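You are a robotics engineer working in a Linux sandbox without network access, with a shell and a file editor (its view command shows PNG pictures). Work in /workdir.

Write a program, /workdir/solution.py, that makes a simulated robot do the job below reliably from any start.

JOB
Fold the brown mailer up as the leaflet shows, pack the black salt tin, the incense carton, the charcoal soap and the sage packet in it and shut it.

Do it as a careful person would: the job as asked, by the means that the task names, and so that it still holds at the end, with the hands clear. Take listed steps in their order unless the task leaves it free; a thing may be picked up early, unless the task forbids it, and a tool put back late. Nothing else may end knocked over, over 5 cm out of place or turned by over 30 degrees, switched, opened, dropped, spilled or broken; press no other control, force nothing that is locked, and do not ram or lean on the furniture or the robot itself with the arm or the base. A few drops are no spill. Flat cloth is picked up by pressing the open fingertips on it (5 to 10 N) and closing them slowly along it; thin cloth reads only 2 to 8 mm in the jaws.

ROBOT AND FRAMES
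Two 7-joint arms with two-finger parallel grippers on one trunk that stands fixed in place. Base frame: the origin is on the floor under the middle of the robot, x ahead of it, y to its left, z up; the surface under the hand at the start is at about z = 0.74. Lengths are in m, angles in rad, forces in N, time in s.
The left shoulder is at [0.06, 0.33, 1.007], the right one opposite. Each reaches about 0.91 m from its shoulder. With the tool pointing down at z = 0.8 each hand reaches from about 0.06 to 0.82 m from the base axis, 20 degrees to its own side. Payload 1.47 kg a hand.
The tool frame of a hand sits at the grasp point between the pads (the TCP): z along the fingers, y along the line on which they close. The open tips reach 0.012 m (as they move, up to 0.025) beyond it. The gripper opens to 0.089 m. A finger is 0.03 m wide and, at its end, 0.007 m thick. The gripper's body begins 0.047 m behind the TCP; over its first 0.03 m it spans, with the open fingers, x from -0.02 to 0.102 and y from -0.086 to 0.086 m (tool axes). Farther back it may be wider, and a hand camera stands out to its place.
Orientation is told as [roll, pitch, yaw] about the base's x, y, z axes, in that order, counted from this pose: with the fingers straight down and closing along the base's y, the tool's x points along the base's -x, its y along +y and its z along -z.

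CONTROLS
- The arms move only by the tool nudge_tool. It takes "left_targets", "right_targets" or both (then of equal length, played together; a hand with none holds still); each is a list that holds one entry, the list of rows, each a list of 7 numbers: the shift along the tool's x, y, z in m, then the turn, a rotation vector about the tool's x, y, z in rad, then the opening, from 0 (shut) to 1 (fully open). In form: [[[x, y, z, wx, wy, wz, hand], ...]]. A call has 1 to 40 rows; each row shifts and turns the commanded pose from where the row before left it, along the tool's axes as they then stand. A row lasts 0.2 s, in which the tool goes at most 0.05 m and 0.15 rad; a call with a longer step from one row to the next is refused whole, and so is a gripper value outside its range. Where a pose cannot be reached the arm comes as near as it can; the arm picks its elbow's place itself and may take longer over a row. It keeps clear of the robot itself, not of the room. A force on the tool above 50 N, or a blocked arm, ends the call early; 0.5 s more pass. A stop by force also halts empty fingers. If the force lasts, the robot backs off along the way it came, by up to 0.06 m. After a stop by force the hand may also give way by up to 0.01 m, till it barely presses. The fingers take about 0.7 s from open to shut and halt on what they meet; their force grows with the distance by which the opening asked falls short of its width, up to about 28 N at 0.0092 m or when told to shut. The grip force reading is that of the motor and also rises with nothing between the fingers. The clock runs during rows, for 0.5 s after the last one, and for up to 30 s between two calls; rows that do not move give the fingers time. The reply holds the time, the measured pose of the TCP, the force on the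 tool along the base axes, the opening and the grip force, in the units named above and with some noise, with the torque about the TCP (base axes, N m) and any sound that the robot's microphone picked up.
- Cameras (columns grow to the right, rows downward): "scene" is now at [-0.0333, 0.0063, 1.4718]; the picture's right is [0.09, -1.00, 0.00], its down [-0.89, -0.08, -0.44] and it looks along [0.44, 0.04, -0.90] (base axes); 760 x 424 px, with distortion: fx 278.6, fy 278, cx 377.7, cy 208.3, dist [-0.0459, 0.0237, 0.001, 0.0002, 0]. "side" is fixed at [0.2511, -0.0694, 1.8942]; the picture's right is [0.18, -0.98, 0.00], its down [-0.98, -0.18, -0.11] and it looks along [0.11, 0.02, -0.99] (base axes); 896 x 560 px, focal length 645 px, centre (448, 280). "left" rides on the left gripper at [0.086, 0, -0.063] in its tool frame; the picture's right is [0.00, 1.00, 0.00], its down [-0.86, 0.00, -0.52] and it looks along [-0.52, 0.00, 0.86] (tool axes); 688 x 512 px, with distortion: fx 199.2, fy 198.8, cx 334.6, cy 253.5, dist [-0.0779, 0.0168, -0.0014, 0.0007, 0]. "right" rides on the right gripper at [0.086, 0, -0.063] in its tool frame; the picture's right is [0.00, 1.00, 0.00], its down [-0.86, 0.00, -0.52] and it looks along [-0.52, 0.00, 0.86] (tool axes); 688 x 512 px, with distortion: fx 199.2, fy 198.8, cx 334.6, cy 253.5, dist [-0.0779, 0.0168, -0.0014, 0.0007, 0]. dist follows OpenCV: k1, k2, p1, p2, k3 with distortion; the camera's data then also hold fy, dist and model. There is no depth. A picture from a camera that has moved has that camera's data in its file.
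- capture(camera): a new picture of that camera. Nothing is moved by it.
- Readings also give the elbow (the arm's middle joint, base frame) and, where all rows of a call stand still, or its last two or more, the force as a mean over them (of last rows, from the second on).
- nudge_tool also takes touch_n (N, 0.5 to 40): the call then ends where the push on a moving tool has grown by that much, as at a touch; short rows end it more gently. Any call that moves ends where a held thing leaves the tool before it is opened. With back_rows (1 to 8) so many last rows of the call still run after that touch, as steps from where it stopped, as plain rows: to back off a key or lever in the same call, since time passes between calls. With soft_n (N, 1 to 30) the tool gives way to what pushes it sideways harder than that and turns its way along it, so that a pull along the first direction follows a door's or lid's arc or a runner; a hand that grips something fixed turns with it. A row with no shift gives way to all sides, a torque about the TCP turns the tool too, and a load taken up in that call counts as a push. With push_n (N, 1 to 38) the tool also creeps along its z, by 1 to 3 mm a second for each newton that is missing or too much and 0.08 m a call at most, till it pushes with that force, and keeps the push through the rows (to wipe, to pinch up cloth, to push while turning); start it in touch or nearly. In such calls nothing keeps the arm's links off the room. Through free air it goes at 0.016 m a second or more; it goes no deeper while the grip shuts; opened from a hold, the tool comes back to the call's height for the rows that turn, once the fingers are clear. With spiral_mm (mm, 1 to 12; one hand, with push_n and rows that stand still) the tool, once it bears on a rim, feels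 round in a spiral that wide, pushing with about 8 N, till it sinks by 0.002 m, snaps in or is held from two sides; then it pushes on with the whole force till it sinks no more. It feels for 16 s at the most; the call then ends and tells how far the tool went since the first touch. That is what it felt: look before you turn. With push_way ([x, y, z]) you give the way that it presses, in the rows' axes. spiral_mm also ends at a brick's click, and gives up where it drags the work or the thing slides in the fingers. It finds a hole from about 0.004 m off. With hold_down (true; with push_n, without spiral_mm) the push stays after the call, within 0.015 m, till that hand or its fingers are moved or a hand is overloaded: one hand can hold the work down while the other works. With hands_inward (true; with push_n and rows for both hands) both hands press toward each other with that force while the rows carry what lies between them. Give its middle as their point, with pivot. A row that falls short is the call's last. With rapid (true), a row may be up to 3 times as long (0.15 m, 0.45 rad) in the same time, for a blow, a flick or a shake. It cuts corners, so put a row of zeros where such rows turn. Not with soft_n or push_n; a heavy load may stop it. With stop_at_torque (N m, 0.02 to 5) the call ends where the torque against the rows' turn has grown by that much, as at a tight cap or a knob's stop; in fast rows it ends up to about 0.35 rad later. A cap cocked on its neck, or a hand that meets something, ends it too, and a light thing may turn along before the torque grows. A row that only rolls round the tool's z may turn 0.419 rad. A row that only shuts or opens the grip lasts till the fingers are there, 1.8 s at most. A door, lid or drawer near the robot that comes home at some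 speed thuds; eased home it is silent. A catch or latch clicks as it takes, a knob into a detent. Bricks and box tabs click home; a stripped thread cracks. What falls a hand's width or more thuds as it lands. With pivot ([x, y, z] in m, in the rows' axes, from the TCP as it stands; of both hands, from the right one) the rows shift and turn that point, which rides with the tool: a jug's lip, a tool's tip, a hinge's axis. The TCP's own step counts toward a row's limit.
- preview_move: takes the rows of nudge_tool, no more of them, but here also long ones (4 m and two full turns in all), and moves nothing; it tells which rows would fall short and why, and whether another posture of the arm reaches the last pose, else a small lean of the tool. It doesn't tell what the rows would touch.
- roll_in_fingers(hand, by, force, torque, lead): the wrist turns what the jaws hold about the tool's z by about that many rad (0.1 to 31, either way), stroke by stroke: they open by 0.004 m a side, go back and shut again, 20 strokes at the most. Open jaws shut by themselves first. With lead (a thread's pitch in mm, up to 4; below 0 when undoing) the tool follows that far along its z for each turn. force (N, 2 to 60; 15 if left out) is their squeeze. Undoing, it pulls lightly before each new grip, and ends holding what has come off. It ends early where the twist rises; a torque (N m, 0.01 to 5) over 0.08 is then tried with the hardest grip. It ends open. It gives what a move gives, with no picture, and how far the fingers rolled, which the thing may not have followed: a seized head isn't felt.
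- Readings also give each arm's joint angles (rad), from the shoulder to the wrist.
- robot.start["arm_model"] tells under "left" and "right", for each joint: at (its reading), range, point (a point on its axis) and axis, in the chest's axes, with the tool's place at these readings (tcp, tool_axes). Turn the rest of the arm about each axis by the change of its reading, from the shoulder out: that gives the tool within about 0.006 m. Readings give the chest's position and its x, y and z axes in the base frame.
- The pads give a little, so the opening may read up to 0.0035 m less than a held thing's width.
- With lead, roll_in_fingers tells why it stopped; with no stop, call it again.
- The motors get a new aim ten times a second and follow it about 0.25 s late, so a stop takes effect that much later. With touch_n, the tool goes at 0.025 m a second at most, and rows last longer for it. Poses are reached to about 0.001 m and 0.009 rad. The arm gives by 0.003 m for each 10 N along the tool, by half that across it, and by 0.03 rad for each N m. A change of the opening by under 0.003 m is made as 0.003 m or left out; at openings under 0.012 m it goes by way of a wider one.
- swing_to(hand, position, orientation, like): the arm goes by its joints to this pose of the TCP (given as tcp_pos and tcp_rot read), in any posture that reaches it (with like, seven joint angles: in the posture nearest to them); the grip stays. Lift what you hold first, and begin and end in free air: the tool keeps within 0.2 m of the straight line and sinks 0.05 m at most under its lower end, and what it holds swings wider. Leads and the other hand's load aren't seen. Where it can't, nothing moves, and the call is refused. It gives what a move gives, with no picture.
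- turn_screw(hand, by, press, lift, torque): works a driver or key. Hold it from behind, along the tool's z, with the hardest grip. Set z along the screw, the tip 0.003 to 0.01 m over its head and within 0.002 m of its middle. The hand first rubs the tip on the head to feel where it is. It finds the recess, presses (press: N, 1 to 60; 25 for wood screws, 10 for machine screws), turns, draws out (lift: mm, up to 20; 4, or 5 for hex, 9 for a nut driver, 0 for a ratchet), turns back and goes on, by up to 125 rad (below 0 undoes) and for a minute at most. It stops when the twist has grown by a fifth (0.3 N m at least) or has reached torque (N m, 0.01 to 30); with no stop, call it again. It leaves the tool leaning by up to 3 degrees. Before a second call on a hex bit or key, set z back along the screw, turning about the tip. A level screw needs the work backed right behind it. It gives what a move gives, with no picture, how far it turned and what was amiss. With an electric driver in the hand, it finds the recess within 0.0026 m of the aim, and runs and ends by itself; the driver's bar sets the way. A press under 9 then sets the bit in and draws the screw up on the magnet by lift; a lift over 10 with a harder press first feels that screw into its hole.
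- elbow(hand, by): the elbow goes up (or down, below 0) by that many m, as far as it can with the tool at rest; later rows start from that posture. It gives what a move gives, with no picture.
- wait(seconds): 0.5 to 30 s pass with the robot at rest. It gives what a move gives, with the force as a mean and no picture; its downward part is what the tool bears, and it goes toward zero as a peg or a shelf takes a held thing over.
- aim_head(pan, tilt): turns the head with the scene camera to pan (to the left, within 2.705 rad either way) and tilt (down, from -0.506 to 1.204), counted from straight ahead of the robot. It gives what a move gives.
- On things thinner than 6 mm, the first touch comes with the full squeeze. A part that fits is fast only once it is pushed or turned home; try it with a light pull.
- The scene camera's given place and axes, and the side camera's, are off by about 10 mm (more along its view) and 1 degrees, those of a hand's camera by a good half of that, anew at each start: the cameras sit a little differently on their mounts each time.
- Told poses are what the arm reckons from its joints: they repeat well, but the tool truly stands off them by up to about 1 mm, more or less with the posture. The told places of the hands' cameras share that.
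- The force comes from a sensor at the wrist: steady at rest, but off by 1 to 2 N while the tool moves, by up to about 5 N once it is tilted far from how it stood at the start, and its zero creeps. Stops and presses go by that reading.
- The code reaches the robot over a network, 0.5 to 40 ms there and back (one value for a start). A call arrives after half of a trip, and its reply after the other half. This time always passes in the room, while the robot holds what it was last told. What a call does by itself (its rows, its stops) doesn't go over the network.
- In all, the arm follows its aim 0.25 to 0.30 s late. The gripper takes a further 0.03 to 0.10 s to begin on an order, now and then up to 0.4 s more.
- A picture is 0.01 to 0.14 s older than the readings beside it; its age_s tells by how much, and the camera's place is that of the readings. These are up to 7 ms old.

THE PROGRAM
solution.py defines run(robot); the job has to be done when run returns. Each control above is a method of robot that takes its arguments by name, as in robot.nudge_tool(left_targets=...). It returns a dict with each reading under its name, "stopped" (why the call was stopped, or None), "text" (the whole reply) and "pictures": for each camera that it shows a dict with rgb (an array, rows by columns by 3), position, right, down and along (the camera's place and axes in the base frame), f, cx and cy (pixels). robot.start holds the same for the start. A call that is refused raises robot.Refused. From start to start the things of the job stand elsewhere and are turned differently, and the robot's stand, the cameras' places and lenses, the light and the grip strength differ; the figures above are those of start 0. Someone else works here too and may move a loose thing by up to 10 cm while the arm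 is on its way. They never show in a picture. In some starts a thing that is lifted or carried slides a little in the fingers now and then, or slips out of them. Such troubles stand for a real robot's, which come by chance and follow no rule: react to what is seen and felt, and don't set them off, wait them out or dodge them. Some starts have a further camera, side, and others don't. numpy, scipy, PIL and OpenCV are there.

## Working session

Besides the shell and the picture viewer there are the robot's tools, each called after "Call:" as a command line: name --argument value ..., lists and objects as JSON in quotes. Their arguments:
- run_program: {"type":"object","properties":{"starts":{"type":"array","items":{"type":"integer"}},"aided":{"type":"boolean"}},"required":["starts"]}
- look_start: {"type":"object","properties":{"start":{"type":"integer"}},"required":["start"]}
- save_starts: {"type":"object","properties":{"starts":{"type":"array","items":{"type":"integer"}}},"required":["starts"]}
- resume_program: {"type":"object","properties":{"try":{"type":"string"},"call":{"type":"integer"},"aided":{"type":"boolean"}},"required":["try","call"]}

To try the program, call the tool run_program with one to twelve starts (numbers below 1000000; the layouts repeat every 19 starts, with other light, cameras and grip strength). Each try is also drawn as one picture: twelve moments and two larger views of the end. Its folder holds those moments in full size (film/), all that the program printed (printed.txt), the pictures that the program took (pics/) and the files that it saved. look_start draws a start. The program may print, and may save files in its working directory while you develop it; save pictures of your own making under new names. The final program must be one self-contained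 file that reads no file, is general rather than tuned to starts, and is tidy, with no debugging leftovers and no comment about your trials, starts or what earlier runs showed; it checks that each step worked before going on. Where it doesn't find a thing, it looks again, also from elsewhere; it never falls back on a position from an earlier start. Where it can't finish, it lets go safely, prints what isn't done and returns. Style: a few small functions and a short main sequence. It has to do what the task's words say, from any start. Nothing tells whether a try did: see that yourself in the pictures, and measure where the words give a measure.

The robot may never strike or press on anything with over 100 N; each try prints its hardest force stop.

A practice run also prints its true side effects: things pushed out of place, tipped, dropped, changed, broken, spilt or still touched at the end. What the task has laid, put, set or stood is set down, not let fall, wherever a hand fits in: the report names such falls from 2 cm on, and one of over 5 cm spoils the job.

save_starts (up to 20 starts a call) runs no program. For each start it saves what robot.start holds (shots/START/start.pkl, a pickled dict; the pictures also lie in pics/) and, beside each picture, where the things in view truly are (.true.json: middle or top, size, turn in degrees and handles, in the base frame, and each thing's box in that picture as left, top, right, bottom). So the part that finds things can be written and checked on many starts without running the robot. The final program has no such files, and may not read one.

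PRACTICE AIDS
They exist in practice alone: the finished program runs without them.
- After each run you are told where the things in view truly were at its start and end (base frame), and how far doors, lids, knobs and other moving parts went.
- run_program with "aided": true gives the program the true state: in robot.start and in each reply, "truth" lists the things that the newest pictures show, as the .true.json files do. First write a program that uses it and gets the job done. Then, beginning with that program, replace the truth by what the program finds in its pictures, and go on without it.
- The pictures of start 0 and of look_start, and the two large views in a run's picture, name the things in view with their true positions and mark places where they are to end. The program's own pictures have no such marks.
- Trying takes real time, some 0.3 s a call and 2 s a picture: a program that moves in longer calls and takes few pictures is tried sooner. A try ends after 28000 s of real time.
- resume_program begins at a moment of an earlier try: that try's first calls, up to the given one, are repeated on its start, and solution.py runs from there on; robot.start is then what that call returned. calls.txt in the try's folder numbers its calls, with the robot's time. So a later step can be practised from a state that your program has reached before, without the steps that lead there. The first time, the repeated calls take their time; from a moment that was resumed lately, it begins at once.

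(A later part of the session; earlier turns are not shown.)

```bash
cd /workdir; sed -n '/^495/,$p' runs/113_start100/log.txt | cut -c1-180; dev/py dev/calls.py 113_start100 520 590 lr | awk -F'|' '{print $1 "|" $2 "|" $3}' | cut -c1-150
```

```text
495 pack/put_in e[-0.1  2.6 -0.1] back=89/89
    held black salt tin [2.9 0.3 7.5] 0
512 find incense carton e [0.8 1.5 0. ]
516 pick incense carton left [  0.593   0.341 328.   ] 0.0356 9.5
522 pack/put_in e[ 0.2  2.1 -0.2] rbe=90/90
    held incense carton [2.3 0.9 3.5] 0
  #525 put_in/set_down/carry: stopped in row 2 (left hand): the held thing left the tool; the commanded pose is now the measured one
529 pack/fell_inside e[-0.   2.  -0.2] 
530 find incense carton e [2.9 0.2 1. ]
537 inside incense carton True
547 find charcoal soap e [-0.5 -0.1  1. ]
562 find charcoal soap e [-0.8  0.6  0. ]
567 find charcoal soap e [0.8 0.8 0. ]
571 pick charcoal soap right [  0.42   -0.404 220.   ] 0.038 18.6
577 pack/put_in e[-0.1 -0.7 -0.5] tuck=74/9
    held charcoal soap [ 3.5 -1.7  4.5] 0
590 find sage packet e [ 0.4 -0.5  0. ]
594 pick sage packet right [   0.4    -0.46 -102.  ] 0.0712 7.1
600 pack/put_in e[0.  0.2 0.4] 
    held sage packet [-0.2 -1.1  6.5] 0
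607 pack/put_in e[0.1 0.1 0.4] tuck=79/9
    held sage packet [0.3 0.5 1.5] 0
614 pack/put_in e[0.2 0.1 0.4] 
    held sage packet [ 0.3 -0.3  2.5] 0
Stopped: the sage packet does not go into the box. Not done: pack the sage packet, shut the mailer.
520 travel nu |l tip[  3.7 -27.3  89.3] g36 F[ 0.3 -0.3 -0.7] |r tip[ -28.9 -259.2  199.5] g89 F[0.  0.  0.4]
  look 522 [ 0.38   0.046 -3.   ] {'right rim': 89, 'right lining': 90, 'back': 89, 'front': 90, 'right wall': 90, 'tuck': 10, 'right back ear': 90, '
524 travel nu |l tip[  4.6 -27.3  90.8] g36 F[ 0.2  0.2 -0.8] |r tip[ -28.9 -261.1  199.5] g89 F[-0.1  0.1  0.5]
525 carry nu |l tip[  4.4 -26.6  73.9] g33 F[ 0.5 -0.1 -0.3] |r tip[ -28.7 -261.2  199.5] g89 F[-0.1  0.1  0.5]
526 travel nu |l tip[  3.8 -27.2 136.2] g33 F[-0.   0.3 -0.1] |r tip[ -28.8 -261.2  199.5] g89 F[-0.1  0.1  0.4]
527 fell_inside nu |l tip[-19.4   3.2 119.4] g89 F[ 0.1  0.2 -0.6] |r tip[ -28.8 -261.2  199.5] g89 F[-0.3  0.4  0.6]
  look 529 [ 0.38   0.046 -3.   ] {'tuck': 10, 'front': 90, 'left rim': 92, 'right rim': 89, 'back': 89, 'left lining': 87, 'left front ear': 90}||
531 travel nu |l tip[-20.    1.7 188.4] g89 F[ 0.1  0.1 -0.4] |r tip[ -28.9 -261.2  199.5] g89 F[-0.2  0.5  0.8]
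532 swing sw |l tip[ 14.8 -25.9 191.4] g89 F[ 0.3  0.1 -0.4] |r tip[ -28.8 -261.2  199.5] g89 F[-0.2  0.2  0.9]
533 swing nu |l tip[ 17.8 -27.  179.7] g0 F[ 0.2 -0.2 -0.3] |r tip[ -28.7 -261.2  199.5] g89 F[-0.   0.2  0.9]
534 drag nu |l tip[ 18.8 -27.3  82. ] g0 F[0.1 1.2 3. ] |r tip[ -28.8 -261.2  199.5] g89 F[0.1 0.9 0.8]
535 touch nu |l tip[ 18.  -27.6  41.2] g0 F[-0.4  0.4  1.9] |r tip[ -28.9 -261.1  199.5] g89 F[0.1 0.5 0.8]
536 drag nu |l tip[ 16.7 -27.2  38.2] g0 F[ 0.3 -0.5  2.7] |r tip[ -28.8 -261.2  199.5] g89 F[0.1 0.3 0.7]
537 drag nu |l tip[ 15.4 -26.9  88.6] g0 F[ 0.2 -0.1 -0.2] |r tip[ -28.8 -261.1  199.5] g89 F[0.1 0.4 0.7]
538 shove nu |l tip[12.5  7.3 49.7] g0 F[-0.7 -0.9  2.5] |r tip[ -28.8 -261.2  199.5] g89 F[0.1 0.2 0.5]
539 shove nu |l tip[12.   7.7 23.5] g0 F[-0.9 -0.   2. ] |r tip[ -28.9 -261.2  199.5] g89 F[-0.1  0.3  0.8]
540 shove nu |l tip[14.  -5.3 88.2] g0 F[ 0.1  0.  -1. ] |r tip[ -28.7 -261.2  199.5] g89 F[0.1 0.2 0.8]
541 pack nu |l tip[-11.   -5.1 112.5] g0 F[-0.   0.1 -0.6] |r tip[ -28.8 -261.2  199.5] g89 F[-0.5  0.4  1. ]
542 travel nu |l tip[-12.6  -4.6 200.2] g89 F[ 0.1  0.1 -0.6] |r tip[ -28.9 -261.1  199.5] g89 F[0.1 0.3 0.7]
543 swing sw |l tip[-29.5 262.6 200.5] g89 F[ 0.3 -0.1 -0.4] |r tip[ -28.8 -261.   199.5] g89 F[-0.2 -0.   0.7]
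544 swing sw |l tip[-29.1 261.8 200.3] g89 F[ 0.5  0.  -0.4] |r tip[  23.8 -400.7  199.3] g89 F[-0.4 -0.   0.6]
546 hover nu |l tip[-29.1 262.  200.3] g89 F[ 0.4 -0.1 -0.2] |r tip[  24.1 -400.8   89.5] g89 F[ 0.2 -0.2  0.8]
548 pick nu |l tip[-29.1 262.  200.3] g89 F[ 0.3  0.1 -0.3] |r tip[  25.  -400.    82.8] g68 F[0.  0.  0.8]
549 pick nu |l tip[-29.2 262.  200.3] g89 F[ 0.4  0.3 -0.3] |r tip[  22.3 -402.4   21.7] g68 F[-0.5  0.4  1.4]
550 travel nu |l tip[-29.1 261.9 200.4] g89 F[ 0.2  0.1 -0.4] |r tip[  21.  -402.7  181.3] g68 F[0.5 0.4 1.5]
551 swing sw |l tip[-29.1 262.  200.3] g89 F[ 0.3  0.  -0.6] |r tip[  31.3 -391.4  185. ] g68 F[-0.2 -0.1  0.9]
552 swing nu |l tip[-29.1 262.  200.3] g89 F[ 0.2 -0.1 -0.5] |r tip[  31.3 -391.4  179.6] g0 F[-0.2  0.1  1.1]
553 drag nu |l tip[-29.2 262.  200.3] g89 F[ 0.6  0.  -0.4] |r tip[  31.  -391.2   79.7] g0 F[-0.1 -0.1  0.7]
554 touch nu |l tip[-29.1 262.  200.3] g89 F[ 0.3  0.  -0.2] |r tip[  31.  -391.2    0. ] g0 F[-0.1 -0.2  0.9]
555 drag nu |l tip[-29.1 262.  200.3] g89 F[ 0.3  0.1 -0.2] |r tip[  46.6 -321.6   -0.1] g0 F[-0.3 -1.4  3.7]
556 drag nu |l tip[-29.1 261.9 200.4] g89 F[ 0.   0.  -0.2] |r tip[  44.7 -323.    89.2] g0 F[-0.3 -0.   0.6]
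557 travel nu |l tip[-29.  262.  200.3] g89 F[ 0.5  0.  -0.3] |r tip[  45.4 -323.8  184.8] g0 F[ 0.1 -0.3  0.6]
558 swing sw |l tip[-29.1 262.  200.3] g89 F[ 0.2  0.  -0.6] |r tip[  37.7 -333.1  187.4] g0 F[-0.3 -0.1  0.7]
559 swing nu |l tip[-29.1 262.  200.3] g89 F[ 0.2  0.  -0.6] |r tip[  36.2 -334.4  199.5] g88 F[-0.3 -0.2  0.8]
561 hover nu |l tip[-29.  262.1 200.3] g89 F[ 0.4  0.  -0.6] |r tip[  36.3 -334.7   89.5] g88 F[ 0.  -0.2  0.5]
563 travel nu |l tip[-29.1 261.9 200.4] g89 F[ 0.2 -0.2 -0.4] |r tip[  35.7 -333.8  198.3] g88 F[ 0.1 -1.   1.1]
564 swing sw |l tip[-29.1 262.  200.3] g89 F[ 0.4  0.  -0.4] |r tip[  70.8 -439.8  200.3] g88 F[0. 0. 1.]
566 hover nu |l tip[-29.1 262.  200.3] g89 F[ 0.4  0.  -0.4] |r tip[  70.2 -439.7   89.6] g88 F[0.3 0.3 0.9]
568 pick nu |l tip[-29.1 262.  200.3] g89 F[ 0.5  0.1 -0.4] |r tip[  69.  -440.4   83.7] g68 F[-0.2 -0.   0.7]
569 pick nu |l tip[-29.1 262.  200.3] g89 F[ 0.4  0.1 -0.3] |r tip[  71.5 -439.4   10.8] g68 F[-0.2 -0.   1.1]
570 pick nu |l tip[-29.1 262.  200.3] g89 F[ 0.5 -0.1 -0.3] |r tip[  71.  -439.9    6. ] g42 F[-0.2 -0.1  1.1]
571 pick nu |l tip[-29.1 262.  200.3] g89 F[ 0.5  0.  -0.4] |r tip[  71.  -439.6    6.6] g38 F[ 0.1 -0.1  3.8]
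572 travel nu |l tip[-29.1 262.  200.3] g89 F[ 0.5  0.1 -0.2] |r tip[ -23.7 -241.2   42.9] g38 F[ 0.  -0.6  0.6]
573 swing sw |l tip[-29.1 261.9 200.3] g89 F[ 0.3  0.1 -0.6] |r tip[ -25.8 -253.1   48.2] g38 F[-0.3 -0.1  0.5]
574 travel nu |l tip[-29.1 262.  200.3] g89 F[ 0.4  0.1 -0.6] |r tip[ -26.  -253.2   48. ] g38 F[-0.4  0.1  0.1]
575 travel nu |l tip[-29.1 262.  200.3] g89 F[ 0.6  0.2 -0.4] |r tip[ 5.8 -4.7 89.5] g38 F[-0.1 -0.2  0. ]
  look 577 [ 0.4   0.06 -2.  ] {'lid': 3, 'tuck': 74, 'right rim': 89, 'front': 90, 'right lining': 90, 'right front ear': 90, 'right wall': 90, 'back
579 travel nu |l tip[-44.1 247.8 200.3] g89 F[ 0.5  0.1 -0.5] |r tip[ 6.3 -8.2 89.6] g38 F[-0.5 -0.2  0.6]
580 carry nu |l tip[-44.2 247.8 200.4] g89 F[ 0.5  0.  -0.5] |r tip[ 6.4 -8.  47.5] g38 F[-0.9 -0.5  3.7]
581 carry nu |l tip[-44.2 247.8 200.4] g89 F[ 0.4 -0.1 -0.2] |r tip[ 5.9 -6.9 32.9] g38 F[-0.9 -0.5  3.1]
582 set_down nu |l tip[-44.1 247.8 200.3] g89 F[ 0.5 -0.1 -0.4] |r tip[ 6.  -7.8 33.3] g43 F[-0.8  1.   3.1]
583 set_down nu |l tip[-44.1 247.8 200.3] g89 F[ 0.4 -0.1 -0.2] |r tip[ 5.2 -8.7 89.2] g43 F[-0.1  0.5  0.4]
584 pack nu |l tip[-44.  247.8 200.4] g89 F[ 0.4  0.2 -0.2] |r tip[-18.9  -8.3 114.4] g43 F[-0.2  0.6  0.6]
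585 travel nu |l tip[-44.  247.8 200.3] g89 F[ 0.6  0.1 -0.1] |r tip[-20.6  -8.8 198.8] g89 F[ 0.4 -0.2  0.6]
586 swing sw |l tip[-43.9 247.3 200.4] g89 F[ 0.4  0.2 -0.3] |r tip[ -33.1 -261.4  200. ] g89 F[-0.3 -0.8  0.4]
587 swing sw |l tip[-44.1 247.8 200.3] g89 F[ 0.3  0.2 -0.2] |r tip[  18.4 -519.4  200.6] g89 F[ 0.2 -0.1  0.9]
589 hover nu |l tip[-44.1 247.8 200.3] g89 F[ 0.3  0.1 -0.2] |r tip[  18.1 -520.2   90.4] g89 F[ 0.  -0.3  0.7]
```

```bash
cd /workdir; cat dev/mkf.sh; wc -l dev/f/*.py; cat dev/f/pack.py
```

```text
#!/bin/bash
cd /workdir/dev/f; cat core.py frame.py see.py room.py mailer.py pack.py fold.py shut.py main.py "$@" > /workdir/solution.py; python3 -m py_compile /workdir/solution.py && echo ok
    1 dev/f/cheat.py
  234 dev/f/core.py
   37 dev/f/drop.py
    1 dev/f/e.py
  252 dev/f/fold.py
   43 dev/f/frame.py
  117 dev/f/hook.py
  121 dev/f/mailer.py
   41 dev/f/main.py
  211 dev/f/pack.py
  201 dev/f/room.py
  196 dev/f/see.py
   97 dev/f/shut.py
    1 dev/f/state.py
 1553 total


GRIP = .011         # height of the fingertips over the table as they shut on a thing
CARRY = .043        # and while they carry it
SLIM = .0165        # and between things in the box: any deeper, the thick of the fingers would push those aside


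class Slipped(Exception):
    """The thing has left the fingers."""


def grip_pose(good, place, z, gap):
    return Frame(place).pose((-good.ahead, 0, z), 0, (good.lean, 0), gap)


def cramped(M, room, points):
    """By how much these points of a hand come too near the walls, the leaflet or the mailer's upright parts."""
    return max(0, .025 - room.free(points).min()) + max(0, .03 - cKDTree(M.upright()).query(points)[0].min())


def best_grip(b, M, room, good, hand, spots=()):
    """The thing's place with the yaw at which the hand is freest, there and at any further spots."""
    def fault(yaw):
        total = .005 * abs((SIDE[hand] * yaw + 140) % 360 - 180) / 180
        for spot in (good.place, *spots):
            p, R, gap = grip_pose(good, (*spot[:2], yaw + b.arm[hand].swept(good.place, spot)), GRIP, min(good.width + .03, FULL))
            tips = p + vec(*[(x, y, .02) for x in (-.015, 0, .015) for y in (-gap / 2 - .006, gap / 2 + .006)]) @ R.T
            total += cramped(M, room, np.vstack([tips, p + BODY @ R.T])) + max(0, .015 - apart(tips, room.neighbours(good)).min())
            total += b.arm[hand].solve(p, R)[1]
        return total

    return vec(*good.place[:2], min(good.place[2] + np.arange(0, 360, 20 if good.round else 180), key=fault))


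def hover(b, M, room, good, hand, spots):
    """Bring the open hand right over a thing, wherever it lies now; returns the place of the grip."""
    for _ in range(6):
        place = best_grip(b, M, room, good, hand, spots)
        b.rise(hand, TABLE + .21)
        b.swing(hand, grip_pose(good, place, .2, FULL))
        views = [b.view(hand)]
        b.move(hand, [grip_pose(good, place, .09, FULL)], touch_n=10)
        good.place = room.find(good, views + [b.view(hand)], place) or room.seek(good, survey(b, again=True))
        turn = 0 if good.round else (good.place[2] - place[2] + 90) % 180 - 90
        if np.hypot(*np.subtract(good.place, place)[:2]) < .015 and abs(turn) < 12:
            return vec(*good.place[:2], place[2] + turn)
    raise Stuck(f'the {good.name} is out of reach')


def drag(b, hand, frame, spots, lean=(0, 0)):
    """Press the shut fingertips on what lies at the first of these spots and slide it through the others."""
    b.rise(hand, TABLE + .2)
    b.swing(hand, frame.pose((*spots[0], .18), 0, lean))
    b.move(hand, [frame.pose((*spots[0], .08), 0, lean)])
    b.touch(hand, (0, 0, -.085))
    way = [b.here(hand, frame.R @ vec(*shift, 0)) for shift in np.subtract(spots, spots[0])]
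    b.move(hand, way[:1] * 5 + way, step=.004, **b.downward(hand, 5))
    b.move(hand, [frame.pose((*spots[-1], .09), 0, lean)])


def drag_clear(b, M, room, good, hand):
    """Slide a thing away from the mailer or a neighbour, to make room for the fingers."""
    near = np.vstack([edges(M.place, M.angles)[0][:, :2], room.neighbours(good)])

    def clearance(frame):
        end, camera = frame.point(-.07, 0, 0), frame.point(-.18, 0, .09)
        return min(apart(end, near), 3 * room.free(camera), end[0] - room.front + .04)

    frame = max((Frame((*good.place[:2], yaw)) for yaw in range(0, 360, 15)), key=clearance)
    drag(b, hand, frame, [(-.004, 0), (-.074, 0)])
    good.place = (*frame.spot((-.07, 0))[:2], good.place[2])


def pick(b, M, room, good, hand, spots=()):
    """Grip a thing gently; returns the place of the grip."""
    for _ in range(5):
        place, wide = hover(b, M, room, good, hand, spots), min(good.width + .03, FULL)
        b.move(hand, [b.here(hand, gap=wide)] * 2)
        if apart(place, M.upright()) < .075 or b.move(hand, [grip_pose(good, place, z, wide) for z in (.04, GRIP)], touch_n=6):
            drag_clear(b, M, room, good, hand)
            continue
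        b.move(hand, [b.here(hand, gap=good.width + .004)])
        for squeeze in (.003, .006):
            b.move(hand, [b.here(hand, gap=good.width - squeeze)] * 6)
            if b.now[hand + '_gripper_force'] > (12 if good.round else 3):
                break
        if b.holds(hand) and abs(b.now[hand + '_opening'] - good.width) < .005:
            b.carrying = hand
            return place
        b.move(hand, [b.here(hand, gap=wide)] * 3)
    raise Stuck(f'the {good.name} could not be picked up')


def carry(b, good, hand, way, **options):
    """Move with a thing in the fingers, and keep track of where it is."""
    (b.move if options else b.travel)(hand, way, **{'step': .02, **options})
    p, R = b.pose(hand)
    good.place = (*(p - R[:, 0] * good.ahead)[:2], np.degrees(np.arctan2(-R[0, 1], R[1, 1])))
    if not b.holds(hand):
        b.carrying, good.fallen = None, True
        raise Slipped


def set_down(b, good, hand, place, low):
    """Lower a held thing till the fingertips are this low, let go and rise; False if it is caught too high up to be let go."""
    carry(b, good, hand, [grip_pose(good, place, CARRY + BOARD, b.gap[hand])], touch_n=8)
    carry(b, good, hand, [grip_pose(good, place, low, b.gap[hand])], step=.002, touch_n=4)
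    if Frame(place).tip(b.pose(hand), good.width)[2] > BOARD + GRIP + HIGH + .004:
        return False
    b.carrying = None
    b.move(hand, [b.here(hand, gap=good.width + .005)] * 4)
    b.move(hand, [grip_pose(good, place, z, good.width + .005) for z in (.035, .09)], step=.01)
    return True


def park(b, M, room, good, busy):
    """Put a thing that lies in the way aside."""
    hand, spot = parking(room, good, busy, M.place)
    place = pick(b, M, room, good, hand, [spot])
    spot = (*spot, place[2] + b.arm[hand].swept(place, spot))
    with suppress(Slipped):
        carry(b, good, hand, [grip_pose(good, p, CARRY, b.gap[hand]) for p in (place, spot)])
        if not set_down(b, good, hand, spot, GRIP - .003):
            raise Stuck(f'the {good.name} could not be put aside')
        return
    hover(b, M, room, good, hand, ())


def bring(b, M, room, good, hand, place):
    """Carry a thing low over the table and round the lid to the side of the box, turn it square and lift it over the wall."""
    s, gap = SIDE[hand], b.gap[hand]
    gate = M.pose((-.025, s * .255, CARRY + .005), s * 30, (good.lean, 0), gap)
    first, last = grip_pose(good, place, CARRY, gap), vec(*M.spot((-.025, s * .255))[:2])

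    def route(via):
        return [first] + [grip_pose(good, (*p[:2], place[2] + b.arm[hand].swept(place, p)), CARRY, gap) for p in (via, last)]

    def fault(via):
        body = np.vstack([p + BODY @ R.T for (p, R, _), in b.steps({hand: route(via)}, .02, .13)])
        return cramped(M, room, body) + .02 * apart([place[:2], last], [via]).sum()

    carry(b, good, hand, route(min([last] + [M.spot((u, s * v)) for u in (.03, .07, .12, .2) for v in (.26, .29, .32)], key=fault)))
    b.swing(hand, gate)
    carry(b, good, hand, [b.here(hand)])
    carry(b, good, hand, [M.pose((-.03, s * .16, .09), s * 15, (good.lean, 0), gap), M.pose((-.025, s * .08, .09), 0, (good.lean, 0), gap),
                          grip_pose(good, M.spot(good.spot), .09, gap)])


def put_in(b, M, good, hand):
    """From over the box, set a thing down on its spot."""
    for _ in range(3):
        M.look()
        carry(b, good, hand, [grip_pose(good, M.spot(good.spot), .09, b.gap[hand])])
        if set_down(b, good, hand, M.spot(good.spot), SLIM if good.spot[1] == MIDDLE else GRIP + .002):
            return
        carry(b, good, hand, [b.here(hand, (0, 0, .04))])
    raise Stuck(f'the {good.name} does not go into the box')


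def shove(b, M, good, hand):
    """The hand is too wide to set a thing down by a side wall: push it there by opening the fingers beside it."""
    def at(opened, z):
        first = good.spot[1] - np.sign(good.spot[1]) * (good.width / 2 + .016)
        return M.pose((.013, first + (MIDDLE - first) * opened, z), 0, (-12.5, 0), .05 * opened)

    b.move(hand, [at(0, .05)] * 4)
    if not b.move(hand, [at(0, SLIM)], touch_n=6):
        b.move(hand, [at(opened, SLIM) for opened in np.linspace(.08, 1, 14).repeat(2)])
    b.move(hand, [(*at(1, .09)[:2], b.gap[hand])], step=.01)


def fell_inside(b, M, room, good, hand):
    """After a slip: whether the thing has come down in the box. If so, slide it to its spot."""
    b.rise(hand, TABLE + .16)
    if not M.covers(good.place, .05):
        return False
    b.move(hand, [M.pose((-.02, 0, .12), 0, (-8, 0), FULL)])
    seen = room.find(good, [M.look()[HANDS.index(hand)]], M.place)
    if not (seen and M.covers(seen)):
        drag(b, hand, M, [(-.03, SIDE[hand] * v) for v in (0, -.04, 0)])    # lets it fall flat if it leans on the wall
        home(b, hand, M, SIDE[hand] * 40)
        seen = room.find(good, [M.look()[HANDS.index(hand)]], good.place) or room.find(good, survey(b, again=True))
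    good.place = seen or good.place
    if seen and not M.covers(seen):
        return False
    within = partial(np.clip, a_min=(-.035, -.05), a_max=(.018, .05))
    start = within(M.local(good.place))
    end = within(start + good.spot - M.local(good.place))
    drag(b, hand, M, [start, end], (-300 * max(0, start[0] + .022, end[0] + .022), -250 * start[1]))
    return True


def pack(b, M, room, good):
    """Put a thing on its spot in the box."""
    for _ in range(5):
        hand = 'left' if good.place[1] > M.place[1] else 'right'
        place = pick(b, M, room, good, hand)
        try:
            bring(b, M, room, good, hand, place)
            put_in(b, M, good, hand)
        except Slipped:
            if not fell_inside(b, M, room, good, hand):
                home(b, hand, M, SIDE[hand] * 40)
                continue
        if good in room.goods[:2]:
            shove(b, M, good, hand)
        b.move(hand, [b.here(hand, M.R @ vec(-.025, 0, .025))])
        home(b, hand, M, SIDE[hand] * 40)
        good.place = None
        return
    raise Stuck(f'the {good.name} could not be packed')
```

```bash
cd /workdir; cat dev/f/core.py dev/f/frame.py dev/f/main.py; cat dev/f/drop.py dev/f/e.py
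```

```text
import re
from contextlib import suppress
from functools import cached_property, partial
from itertools import permutations

import cv2
import numpy as np
from scipy.optimize import least_squares
from scipy.spatial import cKDTree
from scipy.spatial.transform import Rotation

HANDS = ('left', 'right')
SIDE = {'left': 1, 'right': -1}
OTHER = {'left': 'right', 'right': 'left'}
OUT = {'left': -90, 'right': 90}    # yaw at which a hand's camera is on its outer side
DOWN = np.diag([-1., 1., -1.])      # tool axes with the fingers straight down
FULL = 0.0888                       # widest opening
HOLD = 35                           # force with which one hand holds the mailer down for the other


class Stuck(Exception):
    """A step did not work."""


def vec(*v):
    return np.array(v, float)


def rot(axis, deg):
    return Rotation.from_euler(axis, deg, degrees=True).as_matrix()


def rotvec(R):
    return Rotation.from_matrix(R).as_rotvec()


def turned(v):
    return Rotation.from_rotvec(v).as_matrix()


def reach(gap):
    """How far the fingertips stand beyond the TCP at this opening."""
    return np.sqrt(.055 ** 2 - (gap / 2 - .0089) ** 2) - .0299


class Arm:
    """Kinematics of one arm, from the robot's own model."""

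    def __init__(self, model, chest):
        self.at, self.range = np.array(model['at']), np.array(model['range'])
        self.points = np.array(model['point']) + chest
        self.axes = np.array(model['axis']) / np.linalg.norm(model['axis'], axis=1)[:, None]
        self.tcp = np.array(model['tcp']) + chest
        self.R = Rotation.from_matrix(np.array(model['tool_axes']).T).as_matrix()
        self.out = vec(0, np.sign(self.points[0][1]), 0)
        self.wide = .33     # how far out to its side the elbow may go

    def forward(self, q):
        R, t, points, axes = np.eye(3), np.zeros(3), [], []
        for point, axis, Q in zip(self.points, self.axes, turned(self.axes * (q - self.at)[:, None])):
            points.append(R @ point + t)
            axes.append(R @ axis)
            t, R = t + R @ (point - Q @ point), R @ Q
        p, points, axes = R @ self.tcp + t, np.array(points), np.array(axes)
        return p, R @ self.R, np.vstack([np.cross(axes, p - points).T, axes.T]), points

    def bearing(self, point):
        return np.arctan2(point[1] - self.points[0][1], point[0] - self.points[0][0])

    def swept(self, start, end):
        """By how many degrees the hand turns if it goes from one spot to another with its wrist still."""
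        return np.degrees(self.bearing(end) - self.bearing(start))

    def elbow(self, q):
        return self.forward(q)[3][3] @ self.out

    def follow(self, q, p, R, wide=np.inf, upright=False):
        """The joint angles next to q for a pose, with the elbow upright or at most so far out; and the error left."""
        for _ in range(60):
            a, B, J, points = self.forward(q)
            over = max(0, points[3] @ self.out - wide)
            err = np.r_[p - a, .3 * rotvec(R @ B.T), -q[2] if upright else -over]
            if np.abs(err).max() < 1e-4:
                break
            elbow = np.eye(7)[2] if upright else np.cross(J[3:].T, points[3] - points) @ self.out * (np.arange(7) < 3) * (over > 0)
            J = np.vstack([J[:3], .3 * J[3:], elbow])
            step = J.T @ np.linalg.solve(J @ J.T + 2e-4 * np.eye(7), err)
            q = q + step * min(1, .4 / np.abs(step).max())
        return q, np.abs(err).max()

    def chain(self, q, poses, wide=np.inf):
        for p, R, _ in poses:
            q = self.follow(q, p, R, wide)[0]
            yield q

    def solve(self, p, R):
        """Joint angles for a pose, with the elbow up and not too far out; and how badly they do."""
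        q = vec(self.bearing(p - R[:, 2] * .2) * self.axes[0][2], 0, 0, 2.2, 0, 1, 0)
        q[6] = rotvec(self.forward(q)[1].T @ R)[2] * np.sign(self.axes[6] @ self.R[:, 2])
        q, error = self.follow(self.follow(q, p, R, upright=True)[0], p, R, self.wide)
        q[[4, 6]] = (q[[4, 6]] + np.pi) % (2 * np.pi) - np.pi
        margin = np.minimum(q - self.range[:, 0], self.range[:, 1] - q)
        return q, error + .1 * np.maximum(0, .2 - margin).sum()


class Hands:
    """Both hands, moved by absolute poses (position, axes, opening) in the base frame."""

    def __init__(self, robot):
        self.robot, self.now = robot, robot.start
        chest = np.array(robot.start['chest position'])
        self.arm = {h: Arm(robot.start['arm_model'][h], chest) for h in HANDS}
        self.aim = {h: self.pose(h) for h in HANDS}
        self.gap = {h: self.now[h + '_opening'] for h in HANDS}
        self.mount = {h: np.zeros(6) for h in HANDS}
        self.clicks, self.jolts, self.carrying = 0, 0, None

    def view(self, hand):
        return View(self.robot.capture(camera=hand)['pictures'][hand], self.mount[hand])

    def pose(self, hand):
        R = Rotation.from_euler('xyz', self.now[hand + '_tcp_rot']).as_matrix() @ DOWN
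        return np.array(self.now[hand + '_tcp_pos']), R

    def force(self, hand):
        return np.array(self.now[hand + '_force'])

    def holds(self, hand):
        return self.now[hand + '_gripper_force'] > 1.5 and self.now[hand + '_opening'] > self.gap[hand] + .0005

    def steps(self, ways, step, turn):
        """Cut the hands' ways into steps short enough for a row, keeping the hands in time with each other."""
        last = [(*self.aim[h], self.gap[h]) for h in ways]
        for poses in zip(*ways.values()):
            legs = [(p, R, gap, q - p, rotvec(R.T @ Q), g - gap) for (p, R, gap), (q, Q, g) in zip(last, poses)]
            n = int(np.ceil(max(max(np.linalg.norm(leg[3]) / step, np.linalg.norm(leg[4]) / turn, .5) for leg in legs) - 1e-6))
            for t in np.arange(1, n + 1) / n:
                yield [(p + shift * t, R @ turned(spin * t), gap + wider * t) for p, R, gap, shift, spin, wider in legs]
            last = poses

    def note(self, reply, hands):
        """Take in the reply to a move; True if something harmless has cut it short and it is to go on."""
        holding = [h for h in HANDS if h not in hands and self.force(h)[2] > .8 * HOLD]
        self.now, stop = reply, reply['stopped'] or ''
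        self.clicks += str(reply.get('heard')).count('click')
        if stop:
            self.aim.update({h: self.pose(h) for h in (*hands, *holding)})
        if holding and f'{holding[0]} hand' in stop and self.jolts < 3:     # a jolt ends the hold of a resting hand
            self.jolts += 1
            self.press(holding[0], HOLD)
            return True
        if 'limit' in stop or 'blocked' in stop:
            raise Stuck(f'an arm met something ({stop})')
        return 'held thing' in stop and not self.carrying

    def go(self, ways, step=.04, turn=.13, **options):
        """Lead one or both hands through lists of poses; True if the move was stopped early."""
        steps = list(self.steps(ways, step, turn))
        while steps:
            rows = {h: [] for h in ways}
            for poses in steps[:40]:
                for hand, (q, Q, gap) in zip(ways, poses):
                    p, R = self.aim[hand]
                    rows[hand].append(np.r_[R.T @ (q - p), rotvec(R.T @ Q), np.clip(gap / FULL, 0, 1)].tolist())
                    self.aim[hand], self.gap[hand] = (q, Q), gap
            reply = self.robot.nudge_tool(**{h + '_targets': [rows[h]] for h in ways}, **options)
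            if self.note(reply, ways):
                row = re.search(r'in row (\d+)', reply['text'])
                rest = steps[int(row[1]) - 1 if row else 0:] or steps[-1:]
                return self.go(dict(zip(ways, zip(*rest))), step, turn, **options)
            if 'push_n' in options:
                self.aim.update({h: self.pose(h) for h in ways})
            if self.now['stopped']:
                return True
            steps = steps[40:]
        return False

    def move(self, hand, way, **options):
        return self.go({hand: way}, **options)

    def here(self, hand, shift=(0, 0, 0), gap=None):
        p, R = self.aim[hand]
        return p + shift, R, self.gap[hand] if gap is None else gap

    def travel(self, hand, way, **options):
        """A move through free air; by short swings where rows would let the elbow stray toward the wall."""
        arm, poses = self.arm[hand], [step[0] for step in self.steps({hand: way}, .04, .13)]
        joints = np.array(self.now[hand + '_joint angles'])
        wide = max(arm.wide, arm.elbow(joints) - .012)
        if max(map(arm.elbow, arm.chain(joints, poses))) > wide + .015:
            for pose, like in zip(poses, arm.chain(joints, poses, wide)):
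                self.swing(hand, (*pose[:2], self.gap[hand]), like)
            way = way[-1:]
        return self.move(hand, way, **options)

    def swing(self, hand, pose, like=None):
        """Go by the joints to a pose in free air, in the elbow-up posture unless another is given; then set the grip."""
        p, R = self.aim[hand] = pose[:2]
        like = self.arm[hand].solve(p, R)[0] if like is None else like
        if self.note(self.robot.swing_to(hand=hand, position=p.tolist(), like=like.tolist(),
                                         orientation=Rotation.from_matrix(R @ DOWN).as_euler('xyz').tolist()), [hand]):
            self.swing(hand, pose, like)
        elif abs(pose[2] - self.gap[hand]) > .003:
            self.move(hand, [pose])

    def touch(self, hand, shift, force=3, step=.04):
        return self.move(hand, [self.here(hand, shift)], touch_n=force, step=step)

    def settle(self, hand, pose):
        """Go to a pose in free air and take up any difference between the robot's aim and ours."""
        self.move(hand, [pose])
        self.aim[hand] = self.pose(hand)
        self.move(hand, [pose])

    def rise(self, hand, to):
        """Straight up till the TCP is at this height."""
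        for _ in range(3):
            lack = to - self.pose(hand)[0][2]
            if lack > .005:
                self.travel(hand, [self.here(hand, (0, 0, lack))])
                self.aim[hand] = self.pose(hand)

    def hold_down(self, hand, force=HOLD):
        self.touch(hand, (0, 0, -.03))
        self.press(hand, force)

    def downward(self, hand, force):
        return dict(push_n=force, push_way=(self.aim[hand][1].T @ vec(0, 0, -1)).tolist())

    def press(self, hand, force):
        """Press down on what the fingers touch, without pushing it aside, and keep pressing."""
        for share in (.5, 1, 1):
            ease = self.force(hand) * vec(1, 1, 0) * (2 if share == 1 and self.force(hand)[2] < .7 * force else 1) * .0005
            self.move(hand, [self.here(hand, ease)] * 5, hold_down=True, **self.downward(hand, force * share))


class Frame:
    """Axes u, v, z at a place (x, y, yaw) on the table."""

    def __init__(self, place):
        self.place = np.array(place, float)

    @property
    def R(self):
        return rot('z', self.place[2])

    def point(self, u, v, z):
        return vec(*self.place[:2], TABLE) + self.R @ vec(u, v, z)

    def spot(self, at):
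        return vec(*self.point(*at, 0)[:2], self.place[2])

    def pose(self, at, yaw=0, lean=(0, 0), gap=0., finger=0):
        """The pose that puts a fingertip (-1, 1, or 0 for between them) at a point; the wrist leans toward u, v."""
        R = self.R @ turned(np.radians([-lean[1], lean[0], 0])) @ rot('z', yaw) @ DOWN
        return self.point(*at) - R @ vec(0, finger * gap / 2, reach(gap)), R, gap

    def tip(self, pose, gap, finger=0):
        return self.R.T @ (pose[0] + pose[1] @ vec(0, finger * gap / 2, reach(gap)) - self.point(0, 0, 0))


class Crease:
    """A level crease of the mailer, worked by the outer finger of a hand that closes across it."""

    def __init__(self, frame, at, out, yaw):
        self.frame, self.at, self.out, self.yaw = frame, vec(*at), vec(*out), yaw
        self.finger = np.sign(rot('z', yaw)[:2, 1] @ self.out)

    def place(self, d, z, lean=3, gap=FULL):
        return self.frame.pose((*(self.at + self.out * d), z), self.yaw, self.out * lean, gap, self.finger)

    def arc(self, r, deg, lean=3, gap=FULL, z=0.):
        return self.place(r * np.cos(np.radians(deg)), z + r * np.sin(np.radians(deg)), lean, gap)

    def tip(self, pose, gap=FULL):
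        p = self.frame.tip(pose, gap, self.finger)
        return (p[:2] - self.at) @ self.out, p[2]


def get_ready(b):
    """Find the mailer, the room round it and the things; slide the mailer to where it can be folded."""
    views = survey(b)
    M = Mailer(b, calibrate(b, views))
    room = Room(views, M.place)
    for hand in HANDS:
        b.arm[hand].wide = DESK[1] / 2 + SIDE[hand] * room.desk[1] - .155
    for good in room.goods:
        good.place = room.find(good, views) or room.seek(good, survey(b, again=True))
    first, later = work_places(room)
    make_room(b, M, room, first, later)
    M.place = calibrate(b, survey(b))
    return M, room, later


def let_go(b, hand):
    """Set down what the hand carries, open it a little and lift it clear."""
    if b.carrying == hand:
        b.touch(hand, (0, 0, -.1), 4)
        b.carrying = None
    b.move(hand, [b.here(hand, gap=min(FULL, b.now[hand + '_opening'] + .008))] * 3)
    b.touch(hand, (0, 0, .1), 10)


def run(robot):
    b, left_to_do = Hands(robot), ['fold the mailer', *(f'pack the {good.name}' for good in goods()), 'shut the mailer']
    try:
        M, room, place = get_ready(b)
        fold_up(b, M, place)
        left_to_do.pop(0)
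        for good in room.goods:
            pack(b, M, room, good)
            left_to_do.pop(0)
        shut(b, M)
    except (Stuck, robot.Refused) as why:
        for hand in HANDS:
            with suppress(Stuck, robot.Refused):
                let_go(b, hand)
        print(f'Stopped: {why}. Not done: {", ".join(left_to_do)}.')


def where(b, M, tag):
    STATE['fresh'] = {}
    for c in ('right', 'left', 'side'):
        if c in b.robot.start['pictures'] or c in HANDS:
            b.robot.capture(camera=c)
    T = STATE['fresh']; m = T.get('brown mailer'); F = Frame((*m['centre'][:2], m['yaw'] + 90)) if m else M
    print(STATE['n'], tag, m and m['centre'], '; '.join('%s %s %s t%s' % (g.name[:5], np.round((np.array(T[g.name]['centre']) - F.point(0, 0, 0)) @ F.R * 1e3), round((T[g.name]['yaw'] - F.place[2] + 90) % 180 - 90), T[g.name].get('tilt', '')) for g in goods() if g.name in T and abs(T[g.name]['centre'][1] - F.place[1]) < .25))


_carry = carry
def carry(b, good, hand, way, **options):
    M, todo = STATE['M'], DROPS.get(good.name[:4])
    if todo and len(way) == 3 and abs(M.tip(way[-1], way[-1][2])[2] - .09) < .003:
        v = todo.pop(0); steps = [s[0] for s in b.steps({hand: way}, .005, .13)]
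        n = next((i for i, s in enumerate(steps) if SIDE[hand] * M.tip(s, s[2])[1] < v), len(steps) - 1)
        b.move(hand, steps[:n + 1][::-4][::-1]); b.carrying = None; gap = b.gap[hand]
        b.move(hand, [b.here(hand, gap=good.width + .004)] * 4); b.move(hand, [b.here(hand, gap=gap)] * 4)
        where(b, M, 'DROP %s %s %s' % (good.name, hand, v))
        return _carry(b, good, hand, [b.here(hand)])
    return _carry(b, good, hand, way, **options)


_drag = drag
def drag(b, hand, frame, spots, *a):
    _drag(b, hand, frame, spots, *a); where(b, STATE['M'], 'dragged %s' % np.round(np.ravel(spots) * 1e3))


def run(robot):
    b, M, room = resume(robot); STATE['M'] = M
    try:
        for good in room.goods:
            pack(b, M, room, good); where(b, M, 'packed')
        if SHUT: shut(b, M)
    except Stuck as e:
        print('Stopped', e)
DROPS = {'blac': [.1, .06], 'ince': [.12, .05], 'char': [.095, .05], 'sage': [.13, .04]}; SHUT = True
```

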